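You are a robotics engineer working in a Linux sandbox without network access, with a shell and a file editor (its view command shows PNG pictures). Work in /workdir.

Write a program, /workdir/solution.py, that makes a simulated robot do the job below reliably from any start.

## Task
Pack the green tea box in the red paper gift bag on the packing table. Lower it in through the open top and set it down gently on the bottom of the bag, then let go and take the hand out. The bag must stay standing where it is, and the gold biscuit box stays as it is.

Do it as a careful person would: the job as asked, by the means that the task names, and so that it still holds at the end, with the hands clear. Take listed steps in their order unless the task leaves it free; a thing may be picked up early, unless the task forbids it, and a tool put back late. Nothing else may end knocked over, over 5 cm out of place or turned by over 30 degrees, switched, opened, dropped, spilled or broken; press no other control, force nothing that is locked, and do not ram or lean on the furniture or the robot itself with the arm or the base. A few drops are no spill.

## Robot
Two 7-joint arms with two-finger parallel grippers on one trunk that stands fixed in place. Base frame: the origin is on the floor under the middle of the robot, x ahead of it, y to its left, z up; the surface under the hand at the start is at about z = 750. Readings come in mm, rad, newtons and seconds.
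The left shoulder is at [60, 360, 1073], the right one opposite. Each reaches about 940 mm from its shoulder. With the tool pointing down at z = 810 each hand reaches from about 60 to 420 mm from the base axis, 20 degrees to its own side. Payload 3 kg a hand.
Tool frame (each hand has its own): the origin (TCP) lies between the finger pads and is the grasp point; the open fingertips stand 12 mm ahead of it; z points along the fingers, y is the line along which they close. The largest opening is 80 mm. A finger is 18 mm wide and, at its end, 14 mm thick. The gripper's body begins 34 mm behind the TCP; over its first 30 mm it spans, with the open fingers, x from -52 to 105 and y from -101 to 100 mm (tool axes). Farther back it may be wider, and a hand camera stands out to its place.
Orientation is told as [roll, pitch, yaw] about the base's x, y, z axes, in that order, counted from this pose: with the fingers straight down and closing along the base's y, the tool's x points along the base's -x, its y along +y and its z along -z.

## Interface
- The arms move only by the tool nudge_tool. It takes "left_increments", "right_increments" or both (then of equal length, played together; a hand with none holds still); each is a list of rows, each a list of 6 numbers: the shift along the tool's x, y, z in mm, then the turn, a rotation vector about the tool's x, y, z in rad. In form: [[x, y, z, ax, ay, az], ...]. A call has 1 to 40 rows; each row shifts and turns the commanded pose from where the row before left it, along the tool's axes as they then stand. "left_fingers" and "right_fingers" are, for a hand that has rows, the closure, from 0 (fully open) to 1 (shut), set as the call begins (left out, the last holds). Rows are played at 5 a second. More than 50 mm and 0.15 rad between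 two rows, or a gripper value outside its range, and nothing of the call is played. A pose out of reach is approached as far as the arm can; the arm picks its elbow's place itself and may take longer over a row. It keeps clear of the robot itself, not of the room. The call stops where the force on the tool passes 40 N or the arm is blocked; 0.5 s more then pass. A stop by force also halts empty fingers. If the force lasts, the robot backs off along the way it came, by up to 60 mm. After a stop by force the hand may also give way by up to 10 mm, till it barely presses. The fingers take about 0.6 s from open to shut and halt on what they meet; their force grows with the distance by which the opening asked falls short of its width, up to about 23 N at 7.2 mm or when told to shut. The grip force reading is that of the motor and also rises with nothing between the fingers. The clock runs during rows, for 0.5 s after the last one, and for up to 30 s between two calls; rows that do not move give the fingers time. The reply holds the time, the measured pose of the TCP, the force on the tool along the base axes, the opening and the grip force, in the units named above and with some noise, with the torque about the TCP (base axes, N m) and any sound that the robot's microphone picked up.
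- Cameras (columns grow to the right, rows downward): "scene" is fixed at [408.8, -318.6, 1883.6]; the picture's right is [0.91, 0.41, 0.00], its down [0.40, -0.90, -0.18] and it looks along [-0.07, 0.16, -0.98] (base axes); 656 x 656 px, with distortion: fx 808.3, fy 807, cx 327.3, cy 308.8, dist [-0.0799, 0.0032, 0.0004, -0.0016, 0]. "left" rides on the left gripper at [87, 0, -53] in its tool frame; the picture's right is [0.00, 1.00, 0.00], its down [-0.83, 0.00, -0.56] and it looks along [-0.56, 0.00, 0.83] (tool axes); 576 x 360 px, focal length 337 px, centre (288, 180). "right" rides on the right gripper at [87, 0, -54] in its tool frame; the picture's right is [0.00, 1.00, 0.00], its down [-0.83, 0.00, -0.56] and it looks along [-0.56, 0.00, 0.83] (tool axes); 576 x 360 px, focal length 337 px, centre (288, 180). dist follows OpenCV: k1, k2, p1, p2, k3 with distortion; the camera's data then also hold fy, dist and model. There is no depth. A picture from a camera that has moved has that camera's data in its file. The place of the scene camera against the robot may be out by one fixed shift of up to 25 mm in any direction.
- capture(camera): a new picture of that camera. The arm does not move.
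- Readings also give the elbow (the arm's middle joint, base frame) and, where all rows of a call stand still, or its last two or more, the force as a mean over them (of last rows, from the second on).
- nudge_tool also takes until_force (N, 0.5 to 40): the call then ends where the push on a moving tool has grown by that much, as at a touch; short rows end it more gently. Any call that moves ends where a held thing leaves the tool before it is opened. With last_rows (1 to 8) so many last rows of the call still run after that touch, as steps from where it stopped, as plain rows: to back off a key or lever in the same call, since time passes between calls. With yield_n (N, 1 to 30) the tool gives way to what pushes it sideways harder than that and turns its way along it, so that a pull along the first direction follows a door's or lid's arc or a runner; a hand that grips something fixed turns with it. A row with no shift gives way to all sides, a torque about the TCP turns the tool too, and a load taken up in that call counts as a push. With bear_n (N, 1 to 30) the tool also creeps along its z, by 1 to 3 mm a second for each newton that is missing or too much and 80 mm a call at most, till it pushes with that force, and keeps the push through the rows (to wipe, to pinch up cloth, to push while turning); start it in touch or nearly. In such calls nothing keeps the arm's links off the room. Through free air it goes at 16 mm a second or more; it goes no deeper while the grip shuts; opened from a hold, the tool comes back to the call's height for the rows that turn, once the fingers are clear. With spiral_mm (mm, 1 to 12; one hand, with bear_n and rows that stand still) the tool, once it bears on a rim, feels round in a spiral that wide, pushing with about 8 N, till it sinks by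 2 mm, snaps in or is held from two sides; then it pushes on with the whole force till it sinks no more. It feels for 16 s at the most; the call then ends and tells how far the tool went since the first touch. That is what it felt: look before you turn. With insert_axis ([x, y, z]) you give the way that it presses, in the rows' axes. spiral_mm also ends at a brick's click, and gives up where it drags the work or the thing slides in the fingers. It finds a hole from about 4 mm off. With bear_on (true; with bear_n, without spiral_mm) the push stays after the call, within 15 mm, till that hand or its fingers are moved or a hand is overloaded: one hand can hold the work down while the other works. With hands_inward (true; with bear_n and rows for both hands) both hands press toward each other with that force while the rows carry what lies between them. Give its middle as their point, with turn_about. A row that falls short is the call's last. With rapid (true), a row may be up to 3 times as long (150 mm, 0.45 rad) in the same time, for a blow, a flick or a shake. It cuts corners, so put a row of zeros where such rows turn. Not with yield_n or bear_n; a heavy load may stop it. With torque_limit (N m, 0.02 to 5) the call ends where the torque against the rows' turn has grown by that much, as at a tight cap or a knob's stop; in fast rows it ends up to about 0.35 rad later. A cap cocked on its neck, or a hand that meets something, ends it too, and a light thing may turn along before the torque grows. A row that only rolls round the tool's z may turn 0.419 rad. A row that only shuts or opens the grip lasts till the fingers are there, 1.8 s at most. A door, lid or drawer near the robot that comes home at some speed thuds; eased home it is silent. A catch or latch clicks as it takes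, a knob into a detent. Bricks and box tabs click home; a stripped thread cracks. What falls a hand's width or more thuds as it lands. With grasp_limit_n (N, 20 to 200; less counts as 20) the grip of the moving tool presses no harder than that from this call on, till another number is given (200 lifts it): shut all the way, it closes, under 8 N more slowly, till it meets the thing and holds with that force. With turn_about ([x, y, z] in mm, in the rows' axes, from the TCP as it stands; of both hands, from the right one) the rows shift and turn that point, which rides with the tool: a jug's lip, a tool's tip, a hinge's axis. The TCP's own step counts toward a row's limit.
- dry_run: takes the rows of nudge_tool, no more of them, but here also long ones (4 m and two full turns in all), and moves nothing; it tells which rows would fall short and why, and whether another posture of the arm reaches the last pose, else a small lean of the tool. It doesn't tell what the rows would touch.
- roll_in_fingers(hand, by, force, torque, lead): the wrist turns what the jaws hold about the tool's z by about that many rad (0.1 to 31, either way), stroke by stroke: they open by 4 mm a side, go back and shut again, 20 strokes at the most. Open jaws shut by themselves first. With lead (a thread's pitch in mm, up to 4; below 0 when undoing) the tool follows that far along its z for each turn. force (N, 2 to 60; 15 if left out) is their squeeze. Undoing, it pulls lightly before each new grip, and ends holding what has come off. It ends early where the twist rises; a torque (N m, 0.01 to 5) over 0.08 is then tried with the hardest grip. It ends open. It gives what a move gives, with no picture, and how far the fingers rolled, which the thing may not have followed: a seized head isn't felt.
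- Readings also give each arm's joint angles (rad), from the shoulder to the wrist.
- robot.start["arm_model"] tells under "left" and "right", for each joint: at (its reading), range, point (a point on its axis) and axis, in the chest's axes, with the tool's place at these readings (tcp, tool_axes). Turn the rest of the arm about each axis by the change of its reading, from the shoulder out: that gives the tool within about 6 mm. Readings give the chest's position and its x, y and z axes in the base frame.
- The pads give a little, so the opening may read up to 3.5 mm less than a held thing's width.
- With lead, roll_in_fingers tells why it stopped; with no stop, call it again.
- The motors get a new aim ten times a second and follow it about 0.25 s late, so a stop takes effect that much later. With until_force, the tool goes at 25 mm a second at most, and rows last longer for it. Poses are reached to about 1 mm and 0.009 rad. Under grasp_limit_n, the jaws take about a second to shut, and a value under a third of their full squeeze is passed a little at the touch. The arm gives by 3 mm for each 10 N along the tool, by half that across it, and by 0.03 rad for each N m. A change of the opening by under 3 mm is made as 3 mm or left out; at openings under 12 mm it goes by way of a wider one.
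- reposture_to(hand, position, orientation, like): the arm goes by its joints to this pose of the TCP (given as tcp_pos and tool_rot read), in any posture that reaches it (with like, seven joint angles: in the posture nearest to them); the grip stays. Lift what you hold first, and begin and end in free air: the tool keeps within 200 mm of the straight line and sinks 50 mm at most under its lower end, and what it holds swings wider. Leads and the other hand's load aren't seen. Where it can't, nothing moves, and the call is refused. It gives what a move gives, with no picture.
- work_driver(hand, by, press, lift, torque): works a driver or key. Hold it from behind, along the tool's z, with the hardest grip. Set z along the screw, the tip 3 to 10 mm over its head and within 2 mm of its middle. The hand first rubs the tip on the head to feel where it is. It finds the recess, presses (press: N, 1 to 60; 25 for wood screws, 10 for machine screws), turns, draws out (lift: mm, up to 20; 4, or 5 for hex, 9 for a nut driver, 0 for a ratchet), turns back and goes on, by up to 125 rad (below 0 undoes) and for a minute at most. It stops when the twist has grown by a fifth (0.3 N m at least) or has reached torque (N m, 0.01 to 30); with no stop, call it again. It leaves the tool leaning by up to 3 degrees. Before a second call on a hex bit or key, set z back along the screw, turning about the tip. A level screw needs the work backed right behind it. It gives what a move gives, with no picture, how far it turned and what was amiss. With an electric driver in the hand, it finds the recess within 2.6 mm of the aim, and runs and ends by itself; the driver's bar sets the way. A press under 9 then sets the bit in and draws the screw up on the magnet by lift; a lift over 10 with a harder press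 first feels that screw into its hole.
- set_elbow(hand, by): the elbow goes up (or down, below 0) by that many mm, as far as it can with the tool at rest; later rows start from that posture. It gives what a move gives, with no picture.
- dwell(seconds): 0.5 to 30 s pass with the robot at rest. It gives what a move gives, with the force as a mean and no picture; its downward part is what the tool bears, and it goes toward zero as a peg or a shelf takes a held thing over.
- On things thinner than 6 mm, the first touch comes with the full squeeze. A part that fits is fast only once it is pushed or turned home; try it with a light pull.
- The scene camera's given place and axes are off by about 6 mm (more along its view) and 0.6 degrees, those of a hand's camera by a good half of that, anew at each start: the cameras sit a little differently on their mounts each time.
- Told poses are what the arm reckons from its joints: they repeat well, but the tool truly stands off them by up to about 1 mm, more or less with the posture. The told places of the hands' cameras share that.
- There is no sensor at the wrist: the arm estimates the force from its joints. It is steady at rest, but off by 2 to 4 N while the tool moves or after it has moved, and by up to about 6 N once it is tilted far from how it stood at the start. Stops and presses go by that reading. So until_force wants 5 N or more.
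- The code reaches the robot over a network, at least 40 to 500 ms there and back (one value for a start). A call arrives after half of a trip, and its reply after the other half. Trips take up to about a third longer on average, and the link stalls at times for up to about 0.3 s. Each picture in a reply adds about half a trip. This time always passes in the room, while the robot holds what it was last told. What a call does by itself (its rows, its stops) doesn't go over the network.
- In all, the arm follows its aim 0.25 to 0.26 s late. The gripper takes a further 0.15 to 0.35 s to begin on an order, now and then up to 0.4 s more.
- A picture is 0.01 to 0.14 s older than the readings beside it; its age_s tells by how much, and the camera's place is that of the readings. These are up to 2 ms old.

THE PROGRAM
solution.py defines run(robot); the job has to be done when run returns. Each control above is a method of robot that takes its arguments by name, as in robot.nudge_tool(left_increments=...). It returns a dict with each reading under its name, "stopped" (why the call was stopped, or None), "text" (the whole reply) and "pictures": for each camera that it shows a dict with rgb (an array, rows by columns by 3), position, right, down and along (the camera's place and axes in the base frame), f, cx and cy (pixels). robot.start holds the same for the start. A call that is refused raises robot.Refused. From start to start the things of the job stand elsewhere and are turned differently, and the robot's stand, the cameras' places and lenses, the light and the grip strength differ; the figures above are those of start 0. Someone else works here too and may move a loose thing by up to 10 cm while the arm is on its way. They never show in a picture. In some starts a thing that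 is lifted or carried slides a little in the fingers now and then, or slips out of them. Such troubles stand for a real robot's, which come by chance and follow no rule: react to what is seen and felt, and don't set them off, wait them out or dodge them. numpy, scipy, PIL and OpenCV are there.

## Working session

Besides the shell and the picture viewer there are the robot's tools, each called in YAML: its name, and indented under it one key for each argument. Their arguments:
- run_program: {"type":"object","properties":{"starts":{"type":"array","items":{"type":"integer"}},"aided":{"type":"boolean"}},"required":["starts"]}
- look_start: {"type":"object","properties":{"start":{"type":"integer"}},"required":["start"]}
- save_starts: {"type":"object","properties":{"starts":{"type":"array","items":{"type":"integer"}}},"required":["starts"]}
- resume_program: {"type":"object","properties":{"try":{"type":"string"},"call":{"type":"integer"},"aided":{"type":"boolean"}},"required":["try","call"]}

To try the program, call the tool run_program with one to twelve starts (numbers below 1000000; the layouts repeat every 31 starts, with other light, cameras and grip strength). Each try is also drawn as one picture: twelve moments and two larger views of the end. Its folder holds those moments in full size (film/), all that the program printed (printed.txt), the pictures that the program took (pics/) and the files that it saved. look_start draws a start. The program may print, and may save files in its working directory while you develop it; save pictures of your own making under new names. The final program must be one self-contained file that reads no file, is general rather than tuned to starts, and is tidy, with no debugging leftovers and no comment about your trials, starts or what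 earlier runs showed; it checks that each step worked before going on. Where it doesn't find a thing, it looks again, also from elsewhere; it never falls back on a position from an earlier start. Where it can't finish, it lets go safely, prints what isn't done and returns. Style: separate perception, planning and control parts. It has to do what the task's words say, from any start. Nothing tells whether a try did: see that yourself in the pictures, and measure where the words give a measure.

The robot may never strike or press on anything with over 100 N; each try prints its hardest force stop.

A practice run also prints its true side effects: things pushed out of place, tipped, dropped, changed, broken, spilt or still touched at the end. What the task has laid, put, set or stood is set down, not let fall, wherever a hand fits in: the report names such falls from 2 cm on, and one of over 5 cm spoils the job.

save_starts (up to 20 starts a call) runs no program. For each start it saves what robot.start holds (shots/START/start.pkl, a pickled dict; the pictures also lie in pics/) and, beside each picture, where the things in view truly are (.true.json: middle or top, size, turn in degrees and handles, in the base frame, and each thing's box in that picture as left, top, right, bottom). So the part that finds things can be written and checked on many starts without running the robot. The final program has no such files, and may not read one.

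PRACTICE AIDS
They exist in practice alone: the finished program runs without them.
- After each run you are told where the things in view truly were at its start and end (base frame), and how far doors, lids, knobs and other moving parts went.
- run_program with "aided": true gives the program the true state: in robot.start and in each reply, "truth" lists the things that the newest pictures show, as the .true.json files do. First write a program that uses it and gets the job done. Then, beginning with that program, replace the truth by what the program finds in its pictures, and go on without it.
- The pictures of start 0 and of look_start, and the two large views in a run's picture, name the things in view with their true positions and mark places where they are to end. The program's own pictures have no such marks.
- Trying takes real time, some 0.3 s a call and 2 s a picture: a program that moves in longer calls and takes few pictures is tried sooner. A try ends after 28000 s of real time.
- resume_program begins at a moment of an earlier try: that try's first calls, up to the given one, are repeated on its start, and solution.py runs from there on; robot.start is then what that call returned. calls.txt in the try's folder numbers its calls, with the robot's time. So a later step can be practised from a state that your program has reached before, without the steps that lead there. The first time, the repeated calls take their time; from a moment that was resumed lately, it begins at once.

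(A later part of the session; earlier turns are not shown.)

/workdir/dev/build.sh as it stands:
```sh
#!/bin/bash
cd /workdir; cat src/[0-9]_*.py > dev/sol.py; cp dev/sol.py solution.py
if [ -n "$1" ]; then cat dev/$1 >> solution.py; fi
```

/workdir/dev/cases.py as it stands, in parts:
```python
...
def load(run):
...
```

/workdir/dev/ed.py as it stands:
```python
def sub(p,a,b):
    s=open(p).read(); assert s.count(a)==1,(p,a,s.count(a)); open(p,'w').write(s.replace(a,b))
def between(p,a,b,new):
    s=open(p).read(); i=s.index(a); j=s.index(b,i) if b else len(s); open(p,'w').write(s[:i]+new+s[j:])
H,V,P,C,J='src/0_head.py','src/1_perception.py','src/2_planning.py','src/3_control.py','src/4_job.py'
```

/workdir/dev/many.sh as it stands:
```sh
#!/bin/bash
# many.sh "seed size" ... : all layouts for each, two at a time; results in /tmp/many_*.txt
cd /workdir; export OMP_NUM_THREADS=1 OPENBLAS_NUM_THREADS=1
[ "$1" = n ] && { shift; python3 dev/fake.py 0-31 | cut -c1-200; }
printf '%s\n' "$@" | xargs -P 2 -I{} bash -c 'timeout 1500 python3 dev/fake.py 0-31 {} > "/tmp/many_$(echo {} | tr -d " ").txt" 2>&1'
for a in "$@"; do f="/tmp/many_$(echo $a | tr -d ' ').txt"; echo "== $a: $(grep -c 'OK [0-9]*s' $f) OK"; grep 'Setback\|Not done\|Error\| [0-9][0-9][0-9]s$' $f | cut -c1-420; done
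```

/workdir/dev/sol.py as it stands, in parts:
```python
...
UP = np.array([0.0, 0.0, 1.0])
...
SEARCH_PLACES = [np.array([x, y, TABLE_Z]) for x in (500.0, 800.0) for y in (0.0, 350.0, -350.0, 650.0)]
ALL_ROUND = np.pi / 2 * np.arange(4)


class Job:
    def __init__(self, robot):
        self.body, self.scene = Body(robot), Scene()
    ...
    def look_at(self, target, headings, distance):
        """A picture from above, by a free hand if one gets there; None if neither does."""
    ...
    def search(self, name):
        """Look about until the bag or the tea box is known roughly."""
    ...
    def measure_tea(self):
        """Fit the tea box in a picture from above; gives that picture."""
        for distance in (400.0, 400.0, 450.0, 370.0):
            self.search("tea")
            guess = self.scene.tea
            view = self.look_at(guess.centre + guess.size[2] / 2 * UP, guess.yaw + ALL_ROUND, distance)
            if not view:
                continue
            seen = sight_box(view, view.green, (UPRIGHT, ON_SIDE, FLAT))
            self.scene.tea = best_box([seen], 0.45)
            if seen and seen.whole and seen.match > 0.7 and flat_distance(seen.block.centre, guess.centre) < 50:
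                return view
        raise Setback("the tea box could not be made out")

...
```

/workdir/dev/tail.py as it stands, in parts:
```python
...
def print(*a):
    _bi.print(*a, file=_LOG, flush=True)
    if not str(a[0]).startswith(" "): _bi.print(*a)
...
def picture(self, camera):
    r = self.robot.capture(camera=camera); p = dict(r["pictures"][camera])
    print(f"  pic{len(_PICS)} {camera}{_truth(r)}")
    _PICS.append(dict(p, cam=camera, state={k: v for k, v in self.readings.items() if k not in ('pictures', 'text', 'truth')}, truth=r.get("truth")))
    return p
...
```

```bash
cd /workdir; python3 - <<'E'
import sys; sys.path.insert(0,'dev')
from ed import *
sub(J,'''        """Fit the tea box in a picture from above; gives that picture."""
        for distance in (400.0, 400.0, 450.0, 370.0):
            self.search("tea")
            guess = self.scene.tea
            view = self.look_at(guess.centre + guess.size[2] / 2 * UP, guess.yaw + ALL_ROUND, distance)
''','''        """Fit the tea box in a picture from above, stepping aside if glare spoils the fit; gives that picture."""
        for aside_x, aside_y, distance, least_match in TEA_LOOKS:
            self.search("tea")
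            guess = self.scene.tea
            view = self.look_at(guess.centre + [aside_x, aside_y, guess.size[2] / 2], guess.yaw + ALL_ROUND, distance)
''')
sub(J,"seen.whole and seen.match > 0.7 and flat","seen.whole and seen.match > least_match and flat")
sub(J,'''ALL_ROUND = np.pi / 2 * np.arange(4)
''','''ALL_ROUND = np.pi / 2 * np.arange(4)

# The looks at the tea box: how far aside in x and y, from what distance, and the match that will do.
TEA_LOOKS = ((0, 0, 400, 0.85), (0, 0, 400, 0.85), (60, 0, 450, 0.85), (-60, 0, 450, 0.8), (0, 60, 450, 0.7), (0, 0, 370, 0.7))
''')
E
bash dev/build.sh tail.py; (time bash dev/many.sh n "1 f" "1 s" "2 s" "2 f") 2>&1 | cut -c1-330
```

```text
 0 [333. -70.] y-90 h130: Pack r ln22 o28 w70 g32 0s | OK 1s
 1 [813. 361.] y45 h130: rep0.6 | Pack l ln22 o28 w70 g39 0s | OK 1s
 2 [ 479. -167.] y-75 h130: Move r ln-50 o18 w70 g39 1s | (up20 d75) | Pack r ln22 o28 w70 g20 0s | OK 2s
 3 [629. 339.] y38 h130: Pack l ln22 o28 w70 g39 0s | OK 1s
 4 [454. -18.] y-41 h130: Pack r ln22 o28 w70 g37 0s | OK 1s
 5 [559. 332.] y30 h130: Pack l ln22 o28 w70 g23 0s | OK 1s
 6 [746.  35.] y-29 h130: Move r ln-20 o0 w70 g32 1s | (up20 d136) | Pack r ln22 o28 w70 g64 0s | OK 1s
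 7 [378. 330.] y-90 h130: Pack r ln22 o28 w70 g17 0s | OK 1s
 8 [397. -20.] y-90 h130: Pack r ln22 o28 w70 g28 0s | OK 1s
 9 [638. 140.] y-45 h130: Move r ln0 o0 w70 g87 1s | (up20 d77) | Pack r ln22 o28 w70 g27 0s | OK 1s
10 [731. 359.] y-70 h130: Pack l ln22 o28 w70 g17 0s | OK 1s
11 [ 453. -154.] y70 h130: Move r ln-35 o18 w70 g15 1s | (up20 d83) | Pack r ln22 o28 w70 g37 0s | rep0.3 | OK 2s
12 [470. -90.] y86 h130: Move r ln-20 o18 w54 g1 2s | (up20 d87) | Pack r ln22 o28 w70 g48 0s | OK 3s
13 [634.  85.] y37 h130: Pack r ln22 o28 w70 g36 0s | OK 1s
14 [480.  -5.] y32 h130: Pack r ln22 o28 w70 g68 0s | OK 1s
15 [582.  55.] y-56 h130: Pack r ln22 o28 w70 g83 0s | OK 1s
16 [584. 335.] y15 h130: Pack l ln22 o28 w54 g12 0s | OK 1s
17 [589. -96.] y69 h130: Move r ln-20 o18 w70 g13 1s | (up20 d64) | Move r ln0 o-18 w70 g13 1s | (up20 d30) | Pack r ln22 o28 w70 g15 0s | OK 3s
18 [567.  50.] y-25 h130: Pack r ln22 o28 w70 g44 0s | OK 1s
19 [493. 326.] y-70 h130: Move l ln-35 o0 w70 g39 1s | (up20 d34) | Pack l ln22 o28 w70 g25 0s | OK 2s
20 [ 319. -120.] y-90 h130: Pack r ln22 o28 w70 g40 1s | rep0.3 | OK 1s
21 [566. 319.] y16 h130: Pack l ln22 o28 w70 g60 0s | OK 1s
22 [632.   4.] y43 h130: Pack r ln22 o28 w70 g28 0s | OK 1s
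23 [591. 124.] y88 h130: Pack r ln22 o28 w70 g51 0s | OK 1s
24 [515. 140.] y67 h130: Move l ln20 o0 w54 g9 1s | (up20 d94) | Pack r ln22 o28 w70 g32 0s | OK 2s
25 [356. 330.] y-90 h130: Pack r ln22 o28 w70 g27 1s | OK 1s
26 [331. -70.] y-90 h130: Pack r ln22 o28 w70 g32 0s | OK 1s
27 [ 314. -120.] y-90 h130: Pack r ln22 o28 w70 g46 1s | rep0.2 | OK 1s
28 [538. 642.] y-83 h130: Pack l ln22 o28 w70 g21 0s | OK 1s
29 [593. -32.] y65 h130: Pack r ln22 o28 w70 g21 0s | rep0.3 | OK 1s
30 [524. -60.] y-26 h130: Move r ln0 o-35 w70 g13 1s | (up20 d45) | Pack r ln22 o28 w70 g19 0s | OK 2s
== 1 f: 30 OK
 1 [959. 332.] y-34 h45: rep0.6 | Setback: no arm finds a way to take the box into the bag. | Setback: no arm finds a way to take the box into the bag. | Not done: the tea box is not packed in the bag. 8s
 5 [645. 310.] y23 h45: Tip l g9 0s | rep0.7 | Move l ln0 o0 w70 g47 1s | (up20 d37) | Move l ln35 o-45 w70 g28 1s | Setback: a move of the left hand ended early (the arm fell short). | Move l ln35 o-45 w70 g28 1s | (up20 d82) | Pack l ln22 o28 w70 g96 0s | OK 4s
25 [330. 182.] y72 h45: Drag r g15 2s ln15 [310. 270.] y-78 h45 | Drag l g29 3s ln45 [340. 600.] y72 h45 | rep0.7 | Drag l g52 1s ln15 [340. 690.] y42 h45 | rep0.4 | Tip l g18 0s | Move l ln0 o0 w70 g43 2s | (up20 d54) | Move l ln-35 o45 w70 g20 1s | (up20 d25) | Setback: the other arm can't get out of the way. | Pack l ln22 o28
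== 1 s: 29 OK
20 [ 394. -277.] y82 h90: Setback: no arm finds a way to take the box into the bag. | Setback: no arm finds a way to take the box into the bag. | Not done: the tea box is not packed in the bag. 215s
21 [404. 232.] y-25 h90: Move l ln0 o0 w70 g34 5s | (up20 d9) | Move l ln-45 o45 w70 g30 1s | (up20 d110) | Setback: a move of the left hand ended early (the arm fell short). | (up20 d19) | Move l ln-45 o45 w70 g30 2s | (up150 d166) | Setback: a move of the left hand ended early (the arm fell short). | (up149 d185) | Not done: t
== 2 s: 31 OK
== 2 f: 30 OK
 5 [520. 328.] y38 h45: Drag l g19 1s ln30 [640. 420.] y38 h45 | Tip l g14 0s | rep0.8 | Move l ln0 o0 w70 g73 1s | (up20 d11) | Move l ln-45 o45 w70 g107 2s | (up341 d42) | Setback: a move of the left hand ended early (the arm fell short). | (up225 d42) | Move l ln-45 o45 w70 g107 1s | (up150 d51) | Pack l ln22 o28 w70 g85 1s |
10 [654. 255.] y37 h45: Drag l g3 18s ln-30 [730. 210.] y7 h45 | Setback: no arm finds a way to take the box into the bag. | Setback: no arm finds a way to take the box into the bag. | Not done: the tea box is not packed in the bag. 42s

real	8m37.041s
user	13m19.074s
sys	0m18.917s
```

```bash
cd /workdir; for d in runs/042_*; do echo $d $(grep -m1 "refit" $d/log.txt) '|' $(grep -m1 fit_rim $d/log.txt | cut -c13-45); done; grep -l "has moved" runs/*/printed.txt; sed -n 12,60p runs/042_start105/log.txt | sed 's/ q\[[^]]*\]//' | cut -c1-200
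```

```text
runs/042_start105 refit: [470.9 -91. 815. ] y85.7 m1.00 | [ 501.2 -349.6 1046. ] y86.7 m0.
runs/042_start107 refit: [477.3 -6.3 815. ] y32.2 m1.00 | [ 502.6 -349.9 1046. ] y86.7 m0.
runs/042_start110 refit: [589.9 -96.6 815. ] y68.8 m1.00 | [ 500.5 -350.1 1046. ] y86.7 m0.
runs/042_start113 refit: [ 318.3 -120.4 815. ] y-89.9 m1.00 | [ 500.8 -399.3 1046. ] y86.7 m0.
runs/042_start115 refit: [631.4 1.9 815. ] y43.5 m0.95 | [ 499. -349.4 1046. ] y86.8 m0.
runs/042_start116 refit: [590.6 126. 815. ] y88.2 m1.00 | [ 501.5 -349.6 1046. ] y86.9 m0.
runs/042_start117 refit: [513.2 137.9 815. ] y67.2 m1.00 | [ 549.8 -98.1 1046. ] y86.8 m0.
runs/042_start119 refit: [330.8 -72.9 815. ] y89.8 m0.96 | [ 499.6 -350.7 1046. ] y86.7 m0.
runs/042_start120 refit: [ 313.1 -118.8 815. ] y89.6 m1.00 | [ 499.9 -401.4 1046. ] y86.6 m0.
runs/042_start122 refit: [592.3 -34.4 815. ] y64.6 m0.99 | [ 500. -350.3 1046. ] y86.6 m0.
runs/042_start123 refit: [524.7 -57.8 815. ] y-25.7 m1.00 | [ 500.5 -348.8 1046. ] y86.8 m0.
runs/042_start94 refit: [813.1 362.6 815. ] y44.9 m0.99 | [ 742.2 36. 1046. ] y42.2 m0.
runs/039_start4/printed.txt
runs/042_start115/printed.txt
    sight_box: tea [469.5 -43.7 795. ] y-4.1 m0.27 True
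    plan_giving_way: [ 296.2  144.2 1326. ]
  t10 l 15r [ 296.   143.9 1325.4] hd-180 ln0 w80.0 F[-0.3, -1.6, -0.7]  
  t13 r 14r [ 525.4  -97.  1193.7] hd175 ln-26 w80.0 F[-0.6, -0.4, -0.4]  
  pic1 right
    sight_box: tea [470.5 -90.7 815. ] y85.7 m0.98 True
    sight_box: gold [537.2 -69.6 815. ] y89.8 m0.80 True
Move h130 l ln0 o0 w54 gap2 to [400. -30.]
  t18 l 4r [ 296.   143.9 1325.4] hd-180 ln0 w54.1 F[0.3, -1.5, 0.0]  
    plan_giving_way: [ 375.5 -307.6 1326. ]
  t22 r 15r [ 374.4 -307.7 1325.5] hd155 ln0 w80.0 F[0.7, -0.8, 0.2]  
  t28 l 23r [470.3 -91.  956.5] hd86 ln-0 w54.1 F[-1.1, -1.3, 0.0]  
  pic2 left
    refit: [470.9 -91.  815. ] y85.7 m1.00
  t33 l 18r [471.3 -91.  870.8] hd86 ln-0 w54.1 F[0.8, -0.1, -1.7]  
  pic3 left
    sight_held_box: d[-0.3  0.   0.7] swing0.0
  t36 l 5r [471.1 -91.  871. ] hd86 ln-0 w44.2 F[1.2, 0.6, -1.9]  
  t40 l 15r [410.9 -39.7 898. ] hd86 ln0 w0.0 F[-0.8, 1.8, 11.8] stopped in row 13 (left hand): the held thing left the tool; the commanded pose is now the measured one 
Setback: the box slipped out of the fingers.
  t44 l 4r [411.1 -39.4 899.2] hd86 ln0 w56.1 F[-0.7, -0.5, -1.4]  
  t46 l 6r [ 410.9  -38.8 1095.3] hd86 ln0 w56.1 F[-0.7, -1.2, -0.6]  
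  t49 r 8r [ 556.1 -352.6 1269.6] hd177 ln-26 w80.0 F[1.6, -0.3, -0.7]  
  pic4 right
    fit_rim: [ 501.4 -349.8 1046. ] y86.7 m0.90 len855 ends160
    sight_box: tea [427.6 -31.7 815. ] y-4.0 m0.34 True
    plan_giving_way: [ 271.5  119.8 1326. ]
  t54 l 15r [ 272.4  119.5 1326.6] hd86 ln0 w56.1 F[0.5, -1.3, 0.2]  
  t58 r 14r [ 466.1  -39.5 1194.4] hd180 ln-26 w80.0 F[-0.8, 0.2, -0.5]  
  pic5 right
    sight_box: tea [426.8 -52.3 815. ] y85.8 m0.96 True
    sight_box: gold [537.3 -72.  815. ] y-89.8 m0.84 True
Move h130 r ln0 o18 w70 gap17 to [371.3  18. ]
  t62 r 4r [ 466.1  -39.8 1194.3] hd180 ln-26 w69.9 F[-0.7, 0.2, -0.6]  
  t68 r 23r [427.7 -34.  951.6] hd-94 ln0 w69.9 F[0.4, -0.3, 0.7]  
  pic6 right
    refit: [427.5 -51.9 815. ] y85.9 m0.95
  t73 r 18r [429.1 -33.6 865.5] hd-94 ln0 w69.9 F[0.1, -1.5, -0.7]  
  pic7 right
    sight_held_box: d[-2.1  0.1  1. ] swing-0.1
  t76 r 5r [429.1 -33.5 865.7] hd-94 ln0 w44.2 F[-0.4, -1.8, -0.3]  
  t80 r 15r [372.4  17.7 886.7] hd-94 ln0 w43.7 F[0.5, -3.4, 10.3]  
  pic8 right
    sight_held_box: d[-0.1 -1.3 21.9] swing-0.2
  t83 r 3r [372.2  17.7 886.6] hd-94 ln0 w43.7 F[-0.4, -1.0, -0.2] stopped in row 3 (right hand): the force on the tool changed by as much as was asked; the commanded pose now l 
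  t85 r 4r [371.3  16.9 886.4] hd-94 ln0 w55.9 F[-0.3, -0.8, -0.4]  
  t87 r 4r [371.5  17.  971.7] hd-94 ln0 w55.9 F[-1.4, -1.9, -1.6]  
    plan_giving_way: [ 341.1  207.1 1326. ]
  t90 l 9r [ 341.5  207.4 1326.3] hd106 ln0 w56.1 F[-1.1, -2.1, 0.3]  
```

```bash
cd /workdir; cp -r src dev/src_v6; bash dev/build.sh tail.py
```

```text
(no output)
```

run_program:
  starts: [124,125,126,127,128,129,130,131,132,133,134,135]

```text
start 124: the program ran to its end; ended at 80 s after 26 calls; force stops 0; side effects: none; picture: runs/043_start124/film.png
truly, at the start (base frame, mm): tea box middle [333.0, -70.0, 815.0], turned -90.0 degrees; red gift bag middle [501.0, -350.0, 883.0]; red cord middle [437.0, -346.0, 1009.0]
truly, at the end (base frame, mm): tea box middle [494.0, -297.0, 816.0], turned -9.0 degrees; red gift bag middle [501.0, -350.0, 883.0]; red cord middle [437.0, -346.0, 1009.0]
Pack h130 r ln22 o28 w70 gap32
The tea box is packed in the bag.

start 125: the program ran to its end; ended at 99 s after 25 calls; force stops 0; side effects: none; picture: runs/043_start125/film.png
truly, at the start (base frame, mm): tea box middle [813.0, 361.0, 815.0], turned -135.0 degrees; red gift bag middle [743.0, 35.0, 883.0]; red cord middle [701.0, 83.0, 1009.0]
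truly, at the end (base frame, mm): tea box middle [694.0, 10.0, 816.0], turned -44.0 degrees; red gift bag middle [743.0, 35.0, 883.0]; red cord middle [701.0, 84.0, 1009.0]
Pack h130 l ln22 o28 w70 gap37
The tea box is packed in the bag.

start 126: the program ran to its end; ended at 315 s after 108 calls; force stops 1, the hardest at 40 N; side effects: none; picture: runs/043_start126/film.png
truly, at the start (base frame, mm): tea box middle [479.0, -167.0, 815.0], turned -75.0 degrees; red gift bag middle [501.0, -400.0, 883.0]; red cord middle [437.0, -396.0, 1009.0]; red cord middle [582.0, -405.0, 928.0]
truly, at the end (base frame, mm): tea box middle [487.0, -456.0, 816.0], turned 1.0 degrees; red gift bag middle [503.0, -403.0, 883.0]; red cord middle [439.0, -399.0, 1009.0]; red cord middle [584.0, -407.0, 928.0]
Move h130 r ln-50 o18 w70 gap37 to [504.5 -80.8]
Pack h130 r ln22 o28 w70 gap21
Setback: the box slipped out of the fingers.
Drag r gap17 ln-45 [ 437.9 -165.4  772.5] y39.6 to [370.  -90.  772.5] y9.6
Tip r gap13 ln0 [374.1 -92.8 772.5] y13.1 to [356.  -14.9 795. ] y13.1
Move h90 r ln-35 o45 w70 gap34 to [359.6 -12.1]
Setback: the box slipped out of the fingers.
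Move h90 r ln-45 o45 w70 gap13 to [313.5   7.3]
Setback: the box slipped out of the fingers.
Pack h130 r ln22 o28 w70 gap71
The tea box is packed in the bag.

start 127: the program ran to its end; ended at 80 s after 24 calls; force stops 0; side effects: none; picture: runs/043_start127/film.png
truly, at the start (base frame, mm): tea box middle [629.0, 339.0, 815.0], turned -142.0 degrees; red gift bag middle [501.0, -50.0, 883.0]; red cord middle [437.0, -46.0, 1009.0]
truly, at the end (base frame, mm): tea box middle [491.0, 5.0, 816.0], turned 172.0 degrees; red gift bag middle [502.0, -50.0, 883.0]; red cord middle [437.0, -47.0, 1009.0]
Pack h130 l ln22 o28 w70 gap37
The tea box is packed in the bag.

start 128: the program ran to its end; ended at 219 s after 78 calls; force stops 0; side effects: none; picture: runs/043_start128/film.png
truly, at the start (base frame, mm): tea box middle [454.0, -18.0, 815.0], turned -41.0 degrees; red gift bag middle [501.0, -350.0, 883.0]; red cord middle [437.0, -346.0, 1009.0]
truly, at the end (base frame, mm): tea box middle [490.0, -292.0, 816.0], turned -8.0 degrees; red gift bag middle [501.0, -350.0, 883.0]; red cord middle [436.0, -347.0, 1010.0]
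Pack h130 r ln22 o28 w70 gap37
Setback: the bag is not where it was measured.
Pack h130 r ln22 o28 w70 gap17
The tea box is packed in the bag.

start 129: the program ran to its end; ended at 95 s after 25 calls; force stops 0; side effects: none; picture: runs/043_start129/film.png
truly, at the start (base frame, mm): tea box middle [559.0, 332.0, 815.0], turned 30.0 degrees; red gift bag middle [501.0, -50.0, 883.0]; red cord middle [437.0, -46.0, 1009.0]
truly, at the end (base frame, mm): tea box middle [490.0, 5.0, 816.0], turned 172.0 degrees; red gift bag middle [501.0, -50.0, 883.0]; red cord middle [437.0, -46.0, 1009.0]
Pack h130 l ln22 o28 w70 gap25
The tea box is packed in the bag.

start 130: the program ran to its end; ended at 105 s after 40 calls; force stops 0; side effects: none; picture: runs/043_start130/film.png
truly, at the start (base frame, mm): tea box middle [746.0, 35.0, 815.0], turned 151.0 degrees; red gift bag middle [501.0, -350.0, 883.0]; red cord middle [437.0, -346.0, 1009.0]; red cord middle [582.0, -355.0, 928.0]
truly, at the end (base frame, mm): tea box middle [490.0, -294.0, 816.0], turned 172.0 degrees; red gift bag middle [501.0, -350.0, 883.0]; red cord middle [437.0, -346.0, 1009.0]; red cord middle [582.0, -355.0, 928.0]
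Move h130 r ln-20 o0 w70 gap29 to [610.  30.]
Pack h130 r ln22 o28 w70 gap60
The tea box is packed in the bag.

start 131: the program ran to its end; ended at 966 s after 346 calls; force stops 2, the hardest at 40 N; side effects: stamp was pushed out of place; marker black was pushed out of place; picture: runs/043_start131/film.png
truly, at the start (base frame, mm): tea box middle [378.0, 330.0, 815.0], turned -90.0 degrees; red gift bag middle [501.0, 50.0, 883.0]; red cord middle [437.0, 54.0, 1009.0]
truly, at the end (base frame, mm): tea box middle [549.0, 599.0, 815.0], turned 150.0 degrees; red gift bag middle [501.0, 50.0, 883.0]; rubber stamp middle [498.0, 725.0, 789.0], turned -92.0 degrees; ink pad middle [526.0, 814.0, 758.0], turned -92.0 degrees; red cord middle [437.0, 54.0, 1009.0]; marker pen middle [658.0, 480.0, 758.0], turned 169.0 degrees; order card middle [668.0, 765.0, 750.0], its own corners [[635.0, 831.0, 750.0], [626.0, 704.0, 750.0], [702.0, 699.0, 750.0], [711.0, 826.0, 750.0]], 100% lying open; biscuit box middle [525.0, 328.0, 815.0], turned -88.0 degrees
Pack h130 r ln22 o28 w70 gap18
Setback: the box slipped out of the fingers.
Drag l gap13 ln15 [475.7 487.6 772.5] y-89.5 to [370.  570.  772.5] y60.5
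Tip l gap25 ln0 [384.1 557.7 772.5] y67.0 to [457.8 526.5 795. ] y67.0
Move h90 l ln-45 o45 w70 gap45 to [438.8 548.9]
Pack h130 l ln22 o28 w70 gap101
Setback: the box slipped out of the fingers.
Pack h130 l ln22 o28 w70 gap17
Setback: the box slipped out of the fingers.
Pack h130 l ln22 o28 w70 gap59
Setback: the box slipped out of the fingers.
Pack h130 l ln22 o28 w70 gap57
Setback: the box slipped out of the fingers.
Drag l gap17 ln-30 [588.3 394.5 772.5] y-51.3 to [670.  360.  772.5] y-21.3
Drag l gap24 ln15 [661.1 359.  772.5] y-28.4 to [730.  300.  772.5] y-58.4
Drag l gap12 ln15 [717.2 316.9 772.5] y-49.3 to [730.  360.  772.5] y-49.3
Drag l gap22 ln30 [729.3 356.1 772.5] y-49.0 to [430.  480.  772.5] y11.0
Drag l gap55 ln15 [450.3 482.3 772.5] y-3.8 to [370.  480.  772.5] y-3.8
Drag l gap73 ln15 [373.8 481.2 772.5] y-3.9 to [460.  510.  772.5] y26.1
Drag l gap73 ln15 [373.8 481.3 772.5] y-4.0 to [460.  510.  772.5] y26.0
Tip l gap10 ln0 [447.  502.7 772.5] y19.8 to [419.9 577.9 795. ] y19.8
Move h90 l ln-45 o45 w70 gap38 to [392.  591.6]
Setback: the box slipped out of the fingers.
Move h90 l ln0 o0 w70 gap51 to [400. 540.]
Move h90 l ln-35 o45 w70 gap50 to [399.2 563. ]
Pack h130 l ln22 o28 w70 gap121
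Setback: the box slipped out of the fingers.
Move h90 l ln0 o-18 w70 gap18 to [404.5 467.4]
Move h90 l ln-35 o45 w70 gap72 to [482.4 504.6]
Setback: the box slipped out of the fingers.
Drag l gap27 ln15 [509.5 643.3 772.5] y-75.6 to [490.  600.  772.5] y-75.6
Tip l gap20 ln0 [491.2 602.6 772.5] y-75.2 to [568.6 623.1 795. ] y-75.2
Move h90 l ln-45 o45 w70 gap29 to [530.1 611.5]
Not done: the tea box is not packed in the bag.

start 132: the program ran to its end; ended at 81 s after 26 calls; force stops 0; side effects: none; picture: runs/043_start132/film.png
truly, at the start (base frame, mm): tea box middle [397.0, -20.0, 815.0], turned -90.0 degrees; red gift bag middle [551.0, -300.0, 883.0]; red cord middle [487.0, -296.0, 1009.0]
truly, at the end (base frame, mm): tea box middle [543.0, -243.0, 816.0], turned -8.0 degrees; red gift bag middle [551.0, -300.0, 883.0]; red cord middle [487.0, -296.0, 1009.0]
Pack h130 r ln22 o28 w70 gap29
The tea box is packed in the bag.

start 133: the program ran to its end; ended at 125 s after 44 calls; force stops 0; side effects: none; picture: runs/043_start133/film.png
truly, at the start (base frame, mm): tea box middle [638.0, 140.0, 815.0], turned -45.0 degrees; red gift bag middle [501.0, -400.0, 883.0]; red cord middle [437.0, -396.0, 1009.0]; red cord middle [582.0, -405.0, 928.0]
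truly, at the end (base frame, mm): tea box middle [490.0, -346.0, 816.0], turned 171.0 degrees; red gift bag middle [501.0, -400.0, 883.0]; red cord middle [437.0, -397.0, 1009.0]; red cord middle [582.0, -405.0, 928.0]
Move h130 r ln0 o0 w70 gap78 to [580.  90.]
Pack h130 r ln22 o28 w70 gap64
The tea box is packed in the bag.

start 134: the program ran to its end; ended at 81 s after 23 calls; force stops 0; side effects: none; picture: runs/043_start134/film.png
truly, at the start (base frame, mm): tea box middle [731.0, 359.0, 815.0], turned 110.0 degrees; red gift bag middle [501.0, 50.0, 883.0]; red cord middle [437.0, 54.0, 1009.0]; red cord middle [582.0, 45.0, 928.0]
truly, at the end (base frame, mm): tea box middle [489.0, 104.0, 816.0], turned -9.0 degrees; red gift bag middle [501.0, 50.0, 883.0]; red cord middle [437.0, 54.0, 1009.0]; red cord middle [582.0, 45.0, 928.0]
Pack h130 l ln22 o28 w70 gap18
The tea box is packed in the bag.

start 135: the program ran to its end; ended at 148 s after 56 calls; force stops 0; side effects: none; picture: runs/043_start135/film.png
truly, at the start (base frame, mm): tea box middle [453.0, -154.0, 815.0], turned -110.0 degrees; red gift bag middle [501.0, -400.0, 883.0]; red cord middle [437.0, -396.0, 1009.0]
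truly, at the end (base frame, mm): tea box middle [491.0, -345.0, 816.0], turned -8.0 degrees; red gift bag middle [501.0, -400.0, 883.0]; red cord middle [437.0, -396.0, 1009.0]; red cord middle [582.0, -405.0, 928.0]
Move h130 r ln-35 o18 w70 gap15 to [436.2 -73.1]
Pack h130 r ln22 o28 w70 gap25
Setback: the box slipped out of the fingers.
Pack h130 r ln22 o28 w70 gap36
The tea box is packed in the bag.
```

```bash
cd /workdir; python3 - <<'E'
import glob,re
import numpy as np
for f in sorted(glob.glob('runs/*/log.txt')):
    if '039_' in f or '040_' in f: continue
    L=open(f).read().split('\n'); out=[]; step=''; tg=None
    for i,l in enumerate(L):
        if re.match('Pack|Move',l): step=l[:22]; tg=None
        m=re.match(r'  t(\d+) ([lr]) (\d+)r \[(.*?)\] hd(\S+) ln(\S+) w(\S+)',l)
        if m:
            t=int(m[1]); w=float(m[7])
            if tg is None and 41<w<47: tg=t; z0=float(m[4].split()[2])
            if 'held thing left' in l and tg is not None:
                out.append(f"   OUT {step} after {t-tg}s dz{float(m[4].split()[2])-z0:.0f} w{w} row{re.search(r'row (\d+)',l)[1]}/{m[3]}"); tg=None
            elif tg is not None and w>50: out.append(f"   ok  {step} {t-tg}s"); tg=None; step=''
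        m=re.search(r'sight_held_box: d\[(.*?)\] swing(\S+)',l)
        if m and tg is not None:
            d=np.array(m[1].split(),float)
            if np.abs(d).max()>3.5 or abs(float(m[2]))>2: out.append(f"   SLIDE {step} d{d} sw{m[2]}")
    if any('OUT' in o or 'SLIDE' in o for o in out): print(f); print('\n'.join(out))
E
```

```text
runs/012_start2/log.txt
   ok   17s
   OUT  after 2s dz59 w26.7 row5/5
   OUT  after 4s dz250 w31.4 row9/12
runs/012_start5/log.txt
   OUT  after 4s dz169 w0.0 row5/12
   OUT  after 3s dz133 w34.0 row4/12
   ok   40s
runs/013_start5/log.txt
   ok   22s
   OUT  after 14s dz258 w26.1 row4/4
runs/013_start67/log.txt
   OUT  after 13s dz149 w5.0 row5/5
   OUT  after 4s dz59 w2.6 row1/1
   ok   19s
runs/029_start14/log.txt
   OUT Pack h130 r ln22 o28 w after 2s dz41 w0.0 row5/6
   ok  Pack h130 r ln22 o28 w 30s
runs/029_start17/log.txt
   ok  Move h130 r ln-20 o18  11s
   ok  Move h130 r ln0 o-18 w 11s
   OUT Pack h130 r ln22 o28 w after 1s dz40 w1.0 row4/6
   OUT Pack h130 r ln22 o28 w after 1s dz54 w15.8 row6/6
   ok  Pack h130 r ln22 o28 w 38s
runs/029_start19/log.txt
   SLIDE Move h130 l ln-35 o0 w d[-2.  -1.2 -0.9] sw-2.2
   ok  Move h130 l ln-35 o0 w 10s
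   ok  Pack h130 l ln22 o28 w 34s
runs/029_start2/log.txt
   ok  Move h130 r ln-50 o18  11s
   OUT Pack h130 r ln22 o28 w after 3s dz180 w22.1 row6/12
   ok  Move h90 r ln-45 o45 w 13s
   ok  Pack h130 r ln22 o28 w 32s
runs/031_start20/log.txt
   OUT Pack h130 r ln22 o28 w after 4s dz274 w34.1 row10/12
runs/031_start32/log.txt
   OUT Pack h130 l ln22 o28 w after 2s dz59 w0.0 row6/6
   ok  Pack h130 l ln22 o28 w 8s
runs/038_start32/log.txt
   OUT Pack h130 l ln22 o28 w after 2s dz60 w16.1 row6/6
   OUT Pack h130 l ln22 o28 w after 2s dz55 w0.0 row6/6
   ok  Pack h130 l ln22 o28 w 10s
   SLIDE Move h90 l ln35 o-45 w d[ 7.   0.6 25.1] sw-17.6
   ok  Move h90 l ln35 o-45 w 16s
   ok  Pack h130 l ln22 o28 w 36s
runs/042_start105/log.txt
   OUT Move h130 l ln0 o0 w54 after 4s dz27 w0.0 row13/15
   SLIDE Move h130 r ln0 o18 w7 d[-0.1 -1.3 21.9] sw-0.2
   ok  Move h130 r ln0 o18 w7 9s
   ok  Pack h130 r ln22 o28 w 36s
runs/042_start110/log.txt
   ok  Move h130 r ln-20 o18  11s
   SLIDE Move h130 r ln0 o18 w7 d[-4.4 -1.  22.9] sw0.5
   ok  Move h130 r ln0 o18 w7 6s
   OUT Pack h130 r ln22 o28 w after 8s dz341 w0.0 row9/20
   OUT Move h90 r ln-35 o45 w after 13s dz148 w0.0 row19/27
   OUT Pack h130 r ln22 o28 w after 2s dz59 w33.8 row6/6
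   ok  Pack h130 r ln22 o28 w 32s
runs/042_start115/log.txt
   OUT Pack h130 r ln22 o28 w after 6s dz342 w25.5 row5/32
   ok  Move h90 r ln-45 o45 w 13s
   ok  Pack h130 r ln22 o28 w 29s
   ok   21s
runs/042_start123/log.txt
   SLIDE Move h130 r ln-35 o0 w d[-4.4 -0.7 -4.5] sw-4.6
   ok  Move h130 r ln-35 o0 w 14s
   ok  Move h130 r ln-20 o0 w 8s
   OUT Pack h130 r ln22 o28 w after 2s dz40 w0.0 row4/6
   ok  Move h130 r ln0 o0 w70 8s
   ok  Pack h130 r ln22 o28 w 30s
runs/043_start124/log.txt
   SLIDE Pack h130 r ln22 o28 w d[-4.1  0.1 -3.7] sw-0.4
   ok  Pack h130 r ln22 o28 w 32s
runs/043_start126/log.txt
   SLIDE Move h130 r ln-50 o18  d[-2.4  2.  -2.4] sw-4.2
   ok  Move h130 r ln-50 o18  12s
   OUT Pack h130 r ln22 o28 w after 4s dz156 w0.0 row5/12
   OUT Move h90 r ln-35 o45 w after 2s dz48 w24.2 row8/33
   ok  Move h90 r ln-45 o45 w 17s
   ok  Pack h130 r ln22 o28 w 35s
runs/043_start131/log.txt
   OUT Pack h130 r ln22 o28 w after 5s dz343 w34.4 row12/12
   ok  Move h90 l ln-45 o45 w 16s
   OUT Pack h130 l ln22 o28 w after 2s dz61 w34.3 row6/6
   OUT Pack h130 l ln22 o28 w after 1s dz49 w26.9 row5/6
   OUT Pack h130 l ln22 o28 w after 2s dz50 w34.3 row5/6
   OUT Pack h130 l ln22 o28 w after 4s dz227 w0.0 row8/12
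   OUT Move h90 l ln-45 o45 w after 2s dz54 w22.5 row12/40
   ok  Move h90 l ln0 o0 w70  16s
   ok  Move h90 l ln-35 o45 w 13s
   OUT Pack h130 l ln22 o28 w after 7s dz342 w16.1 row7/26
   SLIDE Move h90 l ln0 o-18 w7 d[-6.3 -0.2 23.9] sw0.3
   ok  Move h90 l ln0 o-18 w7 8s
   OUT Move h90 l ln-35 o45 w after 25s dz386 w0.0 row32/40
   ok  Move h90 l ln-45 o45 w 13s
runs/043_start135/log.txt
   SLIDE Move h130 r ln-35 o18  d[-1.5 -1.1 -0. ] sw-2.4
   ok  Move h130 r ln-35 o18  9s
   OUT Pack h130 r ln22 o28 w after 2s dz60 w33.9 row5/5
   ok  Pack h130 r ln22 o28 w 33s
```

```bash
cd /workdir; sed 's/ q\[[^]]*\]//' runs/043_start128/log.txt | cut -c1-180 | sed -n 18,75p
```

```text
    sight_box: gold [ 521.  -172.5  815. ] y10.0 m0.20 False
Pack h130 r ln22 o28 w70 gap37
  t16 r 4r [ 500.4  -53.1 1193.6] hd139 ln-26 w70.1 F[-0.2, -0.6, 0.2]  
  t24 r 35r [458.8 -22.6 949.6] hd-41 ln22 w70.1 F[0.0, -0.3, 1.4]  
  pic2 right
    refit: [453.5 -16.5 815. ] y-41.6 m1.00
  t29 r 19r [432.8   1.9 871.3] hd-42 ln22 w70.1 F[1.5, -0.1, 0.9]  
  pic3 right
    sight_held_box: d[-0.2  0.1 -0.9] swing-0.8
  t32 r 5r [432.7   2.2 871.3] hd-42 ln22 w43.9 F[1.1, 0.0, 0.5]  
  t33 r 5r [434.8  -1.6 930.5] hd-42 ln22 w43.9 F[0.1, 0.4, -2.4]  
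  t37 r 12r [ 434.4   -2.4 1212.5] hd-41 ln22 w43.9 F[0.3, 0.8, -2.6]  
    entry side -1 tw5 ease0 rim-0.3
  t40 r 14r [ 479.4 -291.9 1209.6] hd-9 ln22 w43.9 F[-0.4, 1.9, -1.3]  
  pic4 right
    sight_held_box: d[ 0.6 -1.  -0.3] swing0.0
    fit_rim: [ 502.1 -350.2 1046. ] y86.6 m0.00 len0 ends0
  t44 r 14r [ 447.7 -347.9 1269.4] hd-3 ln-25 w43.9 F[0.1, 0.3, -2.5]  
  pic5 right
    fit_rim: [ 746. -260. 1046.] y-48.0 m0.00 len0 ends0
  pic6 scene
  pic7 left
  pic8 right
    plan_giving_way: [ 273.2 -598.6 1326. ]
  t53 r 21r [ 272.6 -598.2 1325.2] hd-53 ln0 w43.9 F[0.3, 0.5, -0.7]  
  reposture left [0.63, -0.66, 0.08, 2.02, 0.05, 1.78, 0.71] -> [-0.48, -0.96, 0.58, 1.98, 0.51, 1.99, 0.11] asked [-0.49, -0.97, 0.58, 1.97, 0.52, 1.99, 0.1] t55.7
  t63 l 32r [ 393.8 -340.8 1251.7] hd-2 ln-38 w79.9 F[-2.0, 0.4, 0.5]  
  pic9 left
    fit_rim: [ 500.  -347.7 1046. ] y87.0 m0.89 len890 ends180
    plan_giving_way: [ 197.6   71.2 1326. ]
  t68 l 15r [ 196.7   71.1 1326.9] hd-2 ln0 w79.9 F[-1.2, -1.5, -0.8]  
  t73 r 20r [ 473.8 -290.6 1208.7] hd-8 ln22 w43.9 F[-0.9, -0.1, -0.9]  
  pic10 right
    sight_held_box: d[-0.1  0.2  0.6] swing-0.1
    fit_rim: [ 500.  -347.7 1046. ] y87.0 m0.00 len0 ends0
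  t77 r 14r [ 445.3 -345.  1269.3] hd-3 ln-26 w43.9 F[0.1, 2.0, -2.0]  
  pic11 right
    fit_rim: [ 746. -260. 1046.] y-48.0 m0.00 len0 ends0
  pic12 scene
  pic13 left
  pic14 right
    plan_giving_way: [ 275.  -596.9 1326. ]
  t85 r 21r [ 274.8 -596.6 1325.2] hd-53 ln0 w43.9 F[0.9, 1.7, -2.4]  
  t89 l 14r [ 394.1 -340.2 1252. ] hd-2 ln-38 w79.9 F[-0.8, -0.4, -0.1]  
  pic15 left
    fit_rim: [ 500.4 -347.6 1046. ] y87.1 m0.89 len890 ends180
    plan_giving_way: [ 197.8   71.3 1326. ]
  t94 l 15r [ 197.9   71.8 1326.3] hd-2 ln-0 w79.9 F[-0.6, -1.8, 0.5]  
  t99 r 20r [ 476.6 -290.6 1208.3] hd-8 ln22 w43.9 F[-0.6, -1.4, -0.3]  
  pic16 right
    sight_held_box: d[-0.  -0.1 -0.5] swing-0.0
    fit_rim: [ 500.4 -347.6 1046. ] y87.1 m0.00 len0 ends0
  t103 r 14r [ 445.2 -345.9 1269.5] hd-3 ln-26 w43.9 F[0.5, 2.5, -1.6]  
  pic17 right
    fit_rim: [ 740. -260. 1046.] y-48.0 m0.00 len0 ends0
  pic18 scene
  pic19 left
  pic20 right
```

```bash
cd /workdir; python3 - <<'E'
import pickle, cv2, numpy as np, re
P=pickle.load(open('runs/043_start131/pics.pkl','rb'))
L=open('runs/043_start131/log.txt').read().split('\n')
sel=[]; last=None
for l in L:
    m=re.match(r'  pic(\d+)',l)
    if m: cur=int(m[1])
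    if 'sight_box: tea' in l and 'True' in l: last=cur
    if re.match('Pack|Move|Tip|Drag',l): sel.append((last,l[:12]))
ims=[]
for i,t in sel:
    im=cv2.resize(P[i]['rgb'],(384,240)).copy(); cv2.putText(im,f'{i} {t}',(4,230),0,0.6,(255,255,255),2); ims.append(im)
while len(ims)%4: ims.append(ims[0]*0)
cv2.imwrite('dev/m.png',cv2.cvtColor(np.vstack([np.hstack(ims[k:k+4]) for k in range(0,len(ims),4)]),cv2.COLOR_RGB2BGR))
P=pickle.load(open('runs/043_start128/pics.pkl','rb'))
cv2.imwrite('dev/m2.png',cv2.cvtColor(np.hstack([P[4]['rgb'],P[5]['rgb']]),cv2.COLOR_RGB2BGR))
E
sed 's/ q\[[^]]*\]//' runs/043_start131/log.txt | grep -A9 "^Drag" | grep -v "pic\|plan_giv\|sight_box" | cut -c1-170 | sed -n 8,64p
```

```text
  t91 l 17r [368.6 566.9 808.6] hd30 ln15 w64.5 F[5.5, -3.1, 12.8]  
  t93 l 4r [366.3 566.8 890.1] hd29 ln15 w64.0 F[1.8, -0.8, 1.1]  
--
Drag l gap17 ln-30 [588.3 394.5 772.5] y-51.3 to [670.  360.  772.5] y-21.3
  t333 l 4r [ 472.4  326.9 1193.5] hd-1 ln-25 w64.4 F[1.4, 0.4, -0.1]  
  t341 l 37r [620.  419.  884.1] hd-141 ln-30 w64.4 F[2.8, -0.9, 0.3]  
    refit: [589.4 393.  772.5] y-51.7 m1.00
  t345 l 14r [596.6 397.1 826.3] hd-142 ln-30 w64.4 F[2.1, -1.2, 0.5]  
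  t349 l 19r [587.7 392.5 810.5] hd-142 ln-30 w64.4 F[2.7, -1.9, 1.5] stopped in row 17 (left hand): the force on the tool changed by as much as was asked; the commanded 
  t358 l 40r [668.4 355.7 809.5] hd-112 ln-30 w64.8 F[-4.6, 1.2, 14.2]  
  t359 l 4r [667.3 354.9 887.6] hd-112 ln-30 w64.4 F[1.1, -1.2, -1.1]  
  t361 l 6r [ 667.6  354.7 1103.3] hd-112 ln-30 w64.4 F[1.5, -1.0, -1.8]  
--
Drag l gap24 ln15 [661.1 359.  772.5] y-28.4 to [730.  300.  772.5] y-58.4
  reposture left [0.04, -0.25, -0.23, 2.05, 0.38, 1.45, 1.3] -> [-0.58, -0.26, 0.32, 2.04, 0.5, 1.51, 1.2] asked [-0.62, -0.26, 0.35, 2.04, 0.51, 1.51, 1.2] t375.0
  t383 l 37r [669.1 373.3 891.1] hd62 ln15 w64.4 F[1.5, -1.5, 1.1]  
    refit: [660.2 358.5 772.5] y-27.7 m0.79
  t387 l 14r [658.9 358.3 827.6] hd62 ln15 w64.4 F[0.9, -1.1, 2.2]  
  t391 l 19r [658.5 352.9 809.3] hd62 ln15 w64.4 F[1.8, -2.4, 1.9] stopped in row 18 (left hand): the force on the tool changed by as much as was asked; the commanded pos
  t399 l 39r [725.1 298.4 808.6] hd33 ln15 w64.7 F[-3.4, 0.7, 13.8]  
  t401 l 4r [723.8 297.3 887.9] hd33 ln15 w64.4 F[2.1, -1.8, 0.6]  
  t403 l 6r [ 725.   298.2 1103.1] hd33 ln15 w64.4 F[0.9, -1.9, 0.6]  
--
Drag l gap12 ln15 [717.2 316.9 772.5] y-49.3 to [730.  360.  772.5] y-49.3
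  t420 l 19r [734.  320.7 890.9] hd11 ln15 w64.4 F[2.6, -2.2, 1.2]  
    refit: [717.5 314.6 772.5] y-48.8 m1.00
  t424 l 14r [716.2 314.5 827.7] hd12 ln15 w64.4 F[1.2, -1.7, 0.7]  
  t428 l 19r [711.3 313.7 809.4] hd11 ln15 w64.4 F[1.2, -0.8, 2.7] stopped in row 17 (left hand): the force on the tool changed by as much as was asked; the commanded pos
  t434 l 24r [723.7 353.5 808.8] hd11 ln15 w63.3 F[0.0, -7.4, 12.8]  
  t435 l 4r [722.2 357.7 885.8] hd11 ln15 w64.4 F[0.5, -1.1, -0.2]  
  t437 l 6r [ 721.5  357.8 1103.3] hd11 ln15 w64.4 F[1.6, -1.9, -0.7]  
  t440 l 14r [ 688.3  320.5 1133. ] hd41 ln-25 w64.4 F[0.2, -0.7, -0.3]  
--
Drag l gap22 ln30 [729.3 356.1 772.5] y-49.0 to [430.  480.  772.5] y11.0
  t450 l 19r [742.3 394.3 883.9] hd71 ln30 w64.4 F[2.7, -1.4, 0.3]  
    refit: [729.5 352.6 772.5] y-49.5 m1.00
  t454 l 14r [731.9 360.2 826.8] hd71 ln30 w64.4 F[2.2, -1.3, 0.0]  
  t458 l 19r [728.8 350.8 810.4] hd71 ln30 w64.4 F[2.3, -1.1, -0.2] stopped in row 18 (left hand): the force on the tool changed by as much as was asked; the commanded po
  t467 l 40r [644.3 383.5 809.6] hd88 ln30 w64.1 F[7.4, -3.2, 14.8]  
  t475 l 40r [558.  421.1 809.2] hd105 ln30 w62.7 F[9.6, -5.4, 17.8]  
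  t484 l 40r [470.4 459.6 809.3] hd122 ln30 w62.9 F[9.9, -3.3, 20.1]  
  t488 l 16r [435.  475.8 809.5] hd130 ln31 w63.6 F[10.0, -2.3, 18.7]  
--
Drag l gap55 ln15 [450.3 482.3 772.5] y-3.8 to [370.  480.  772.5] y-3.8
  t511 l 19r [450.  500.  892.3] hd86 ln15 w64.4 F[1.3, -1.5, 0.9]  
    refit: [451.9 480.3 772.5] y-4.0 m1.00
  t514 l 14r [451.8 480.1 827.5] hd86 ln15 w64.4 F[1.3, -0.7, 0.6]  
  t518 l 19r [451.5 474.6 809.2] hd86 ln15 w64.4 F[2.1, -1.2, 0.6] stopped in row 15 (left hand): the force on the tool changed by as much as was asked; the commanded pos
  t527 l 40r [374.2 472.9 808.7] hd86 ln15 w63.4 F[6.4, -2.2, 13.1]  
  t528 l 4r [371.5 471.8 889.1] hd86 ln15 w64.4 F[1.4, -1.6, -1.7]  
  t530 l 6r [ 370.7  471.9 1103.3] hd86 ln15 w64.4 F[1.3, -0.7, 0.2]  
  t532 l 8r [ 370.   426.3 1132.8] hd86 ln-26 w64.4 F[0.7, -1.6, -0.1]  
--
Drag l gap73 ln15 [373.8 481.2 772.5] y-3.9 to [460.  510.  772.5] y26.1
  t541 l 19r [374.9 496.7 891.9] hd86 ln15 w64.4 F[1.6, -1.9, -0.8]  
    refit: [375.5 480.8 772.5] y-3.8 m0.84
  t545 l 14r [375.4 481.3 827.5] hd86 ln15 w64.4 F[1.4, -0.9, -0.6]  Traceback (most recent call last):
  File "<stdin>", line 8, in <module>
NameError: name 'cur' is not defined. Did you mean: 'chr'?
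```

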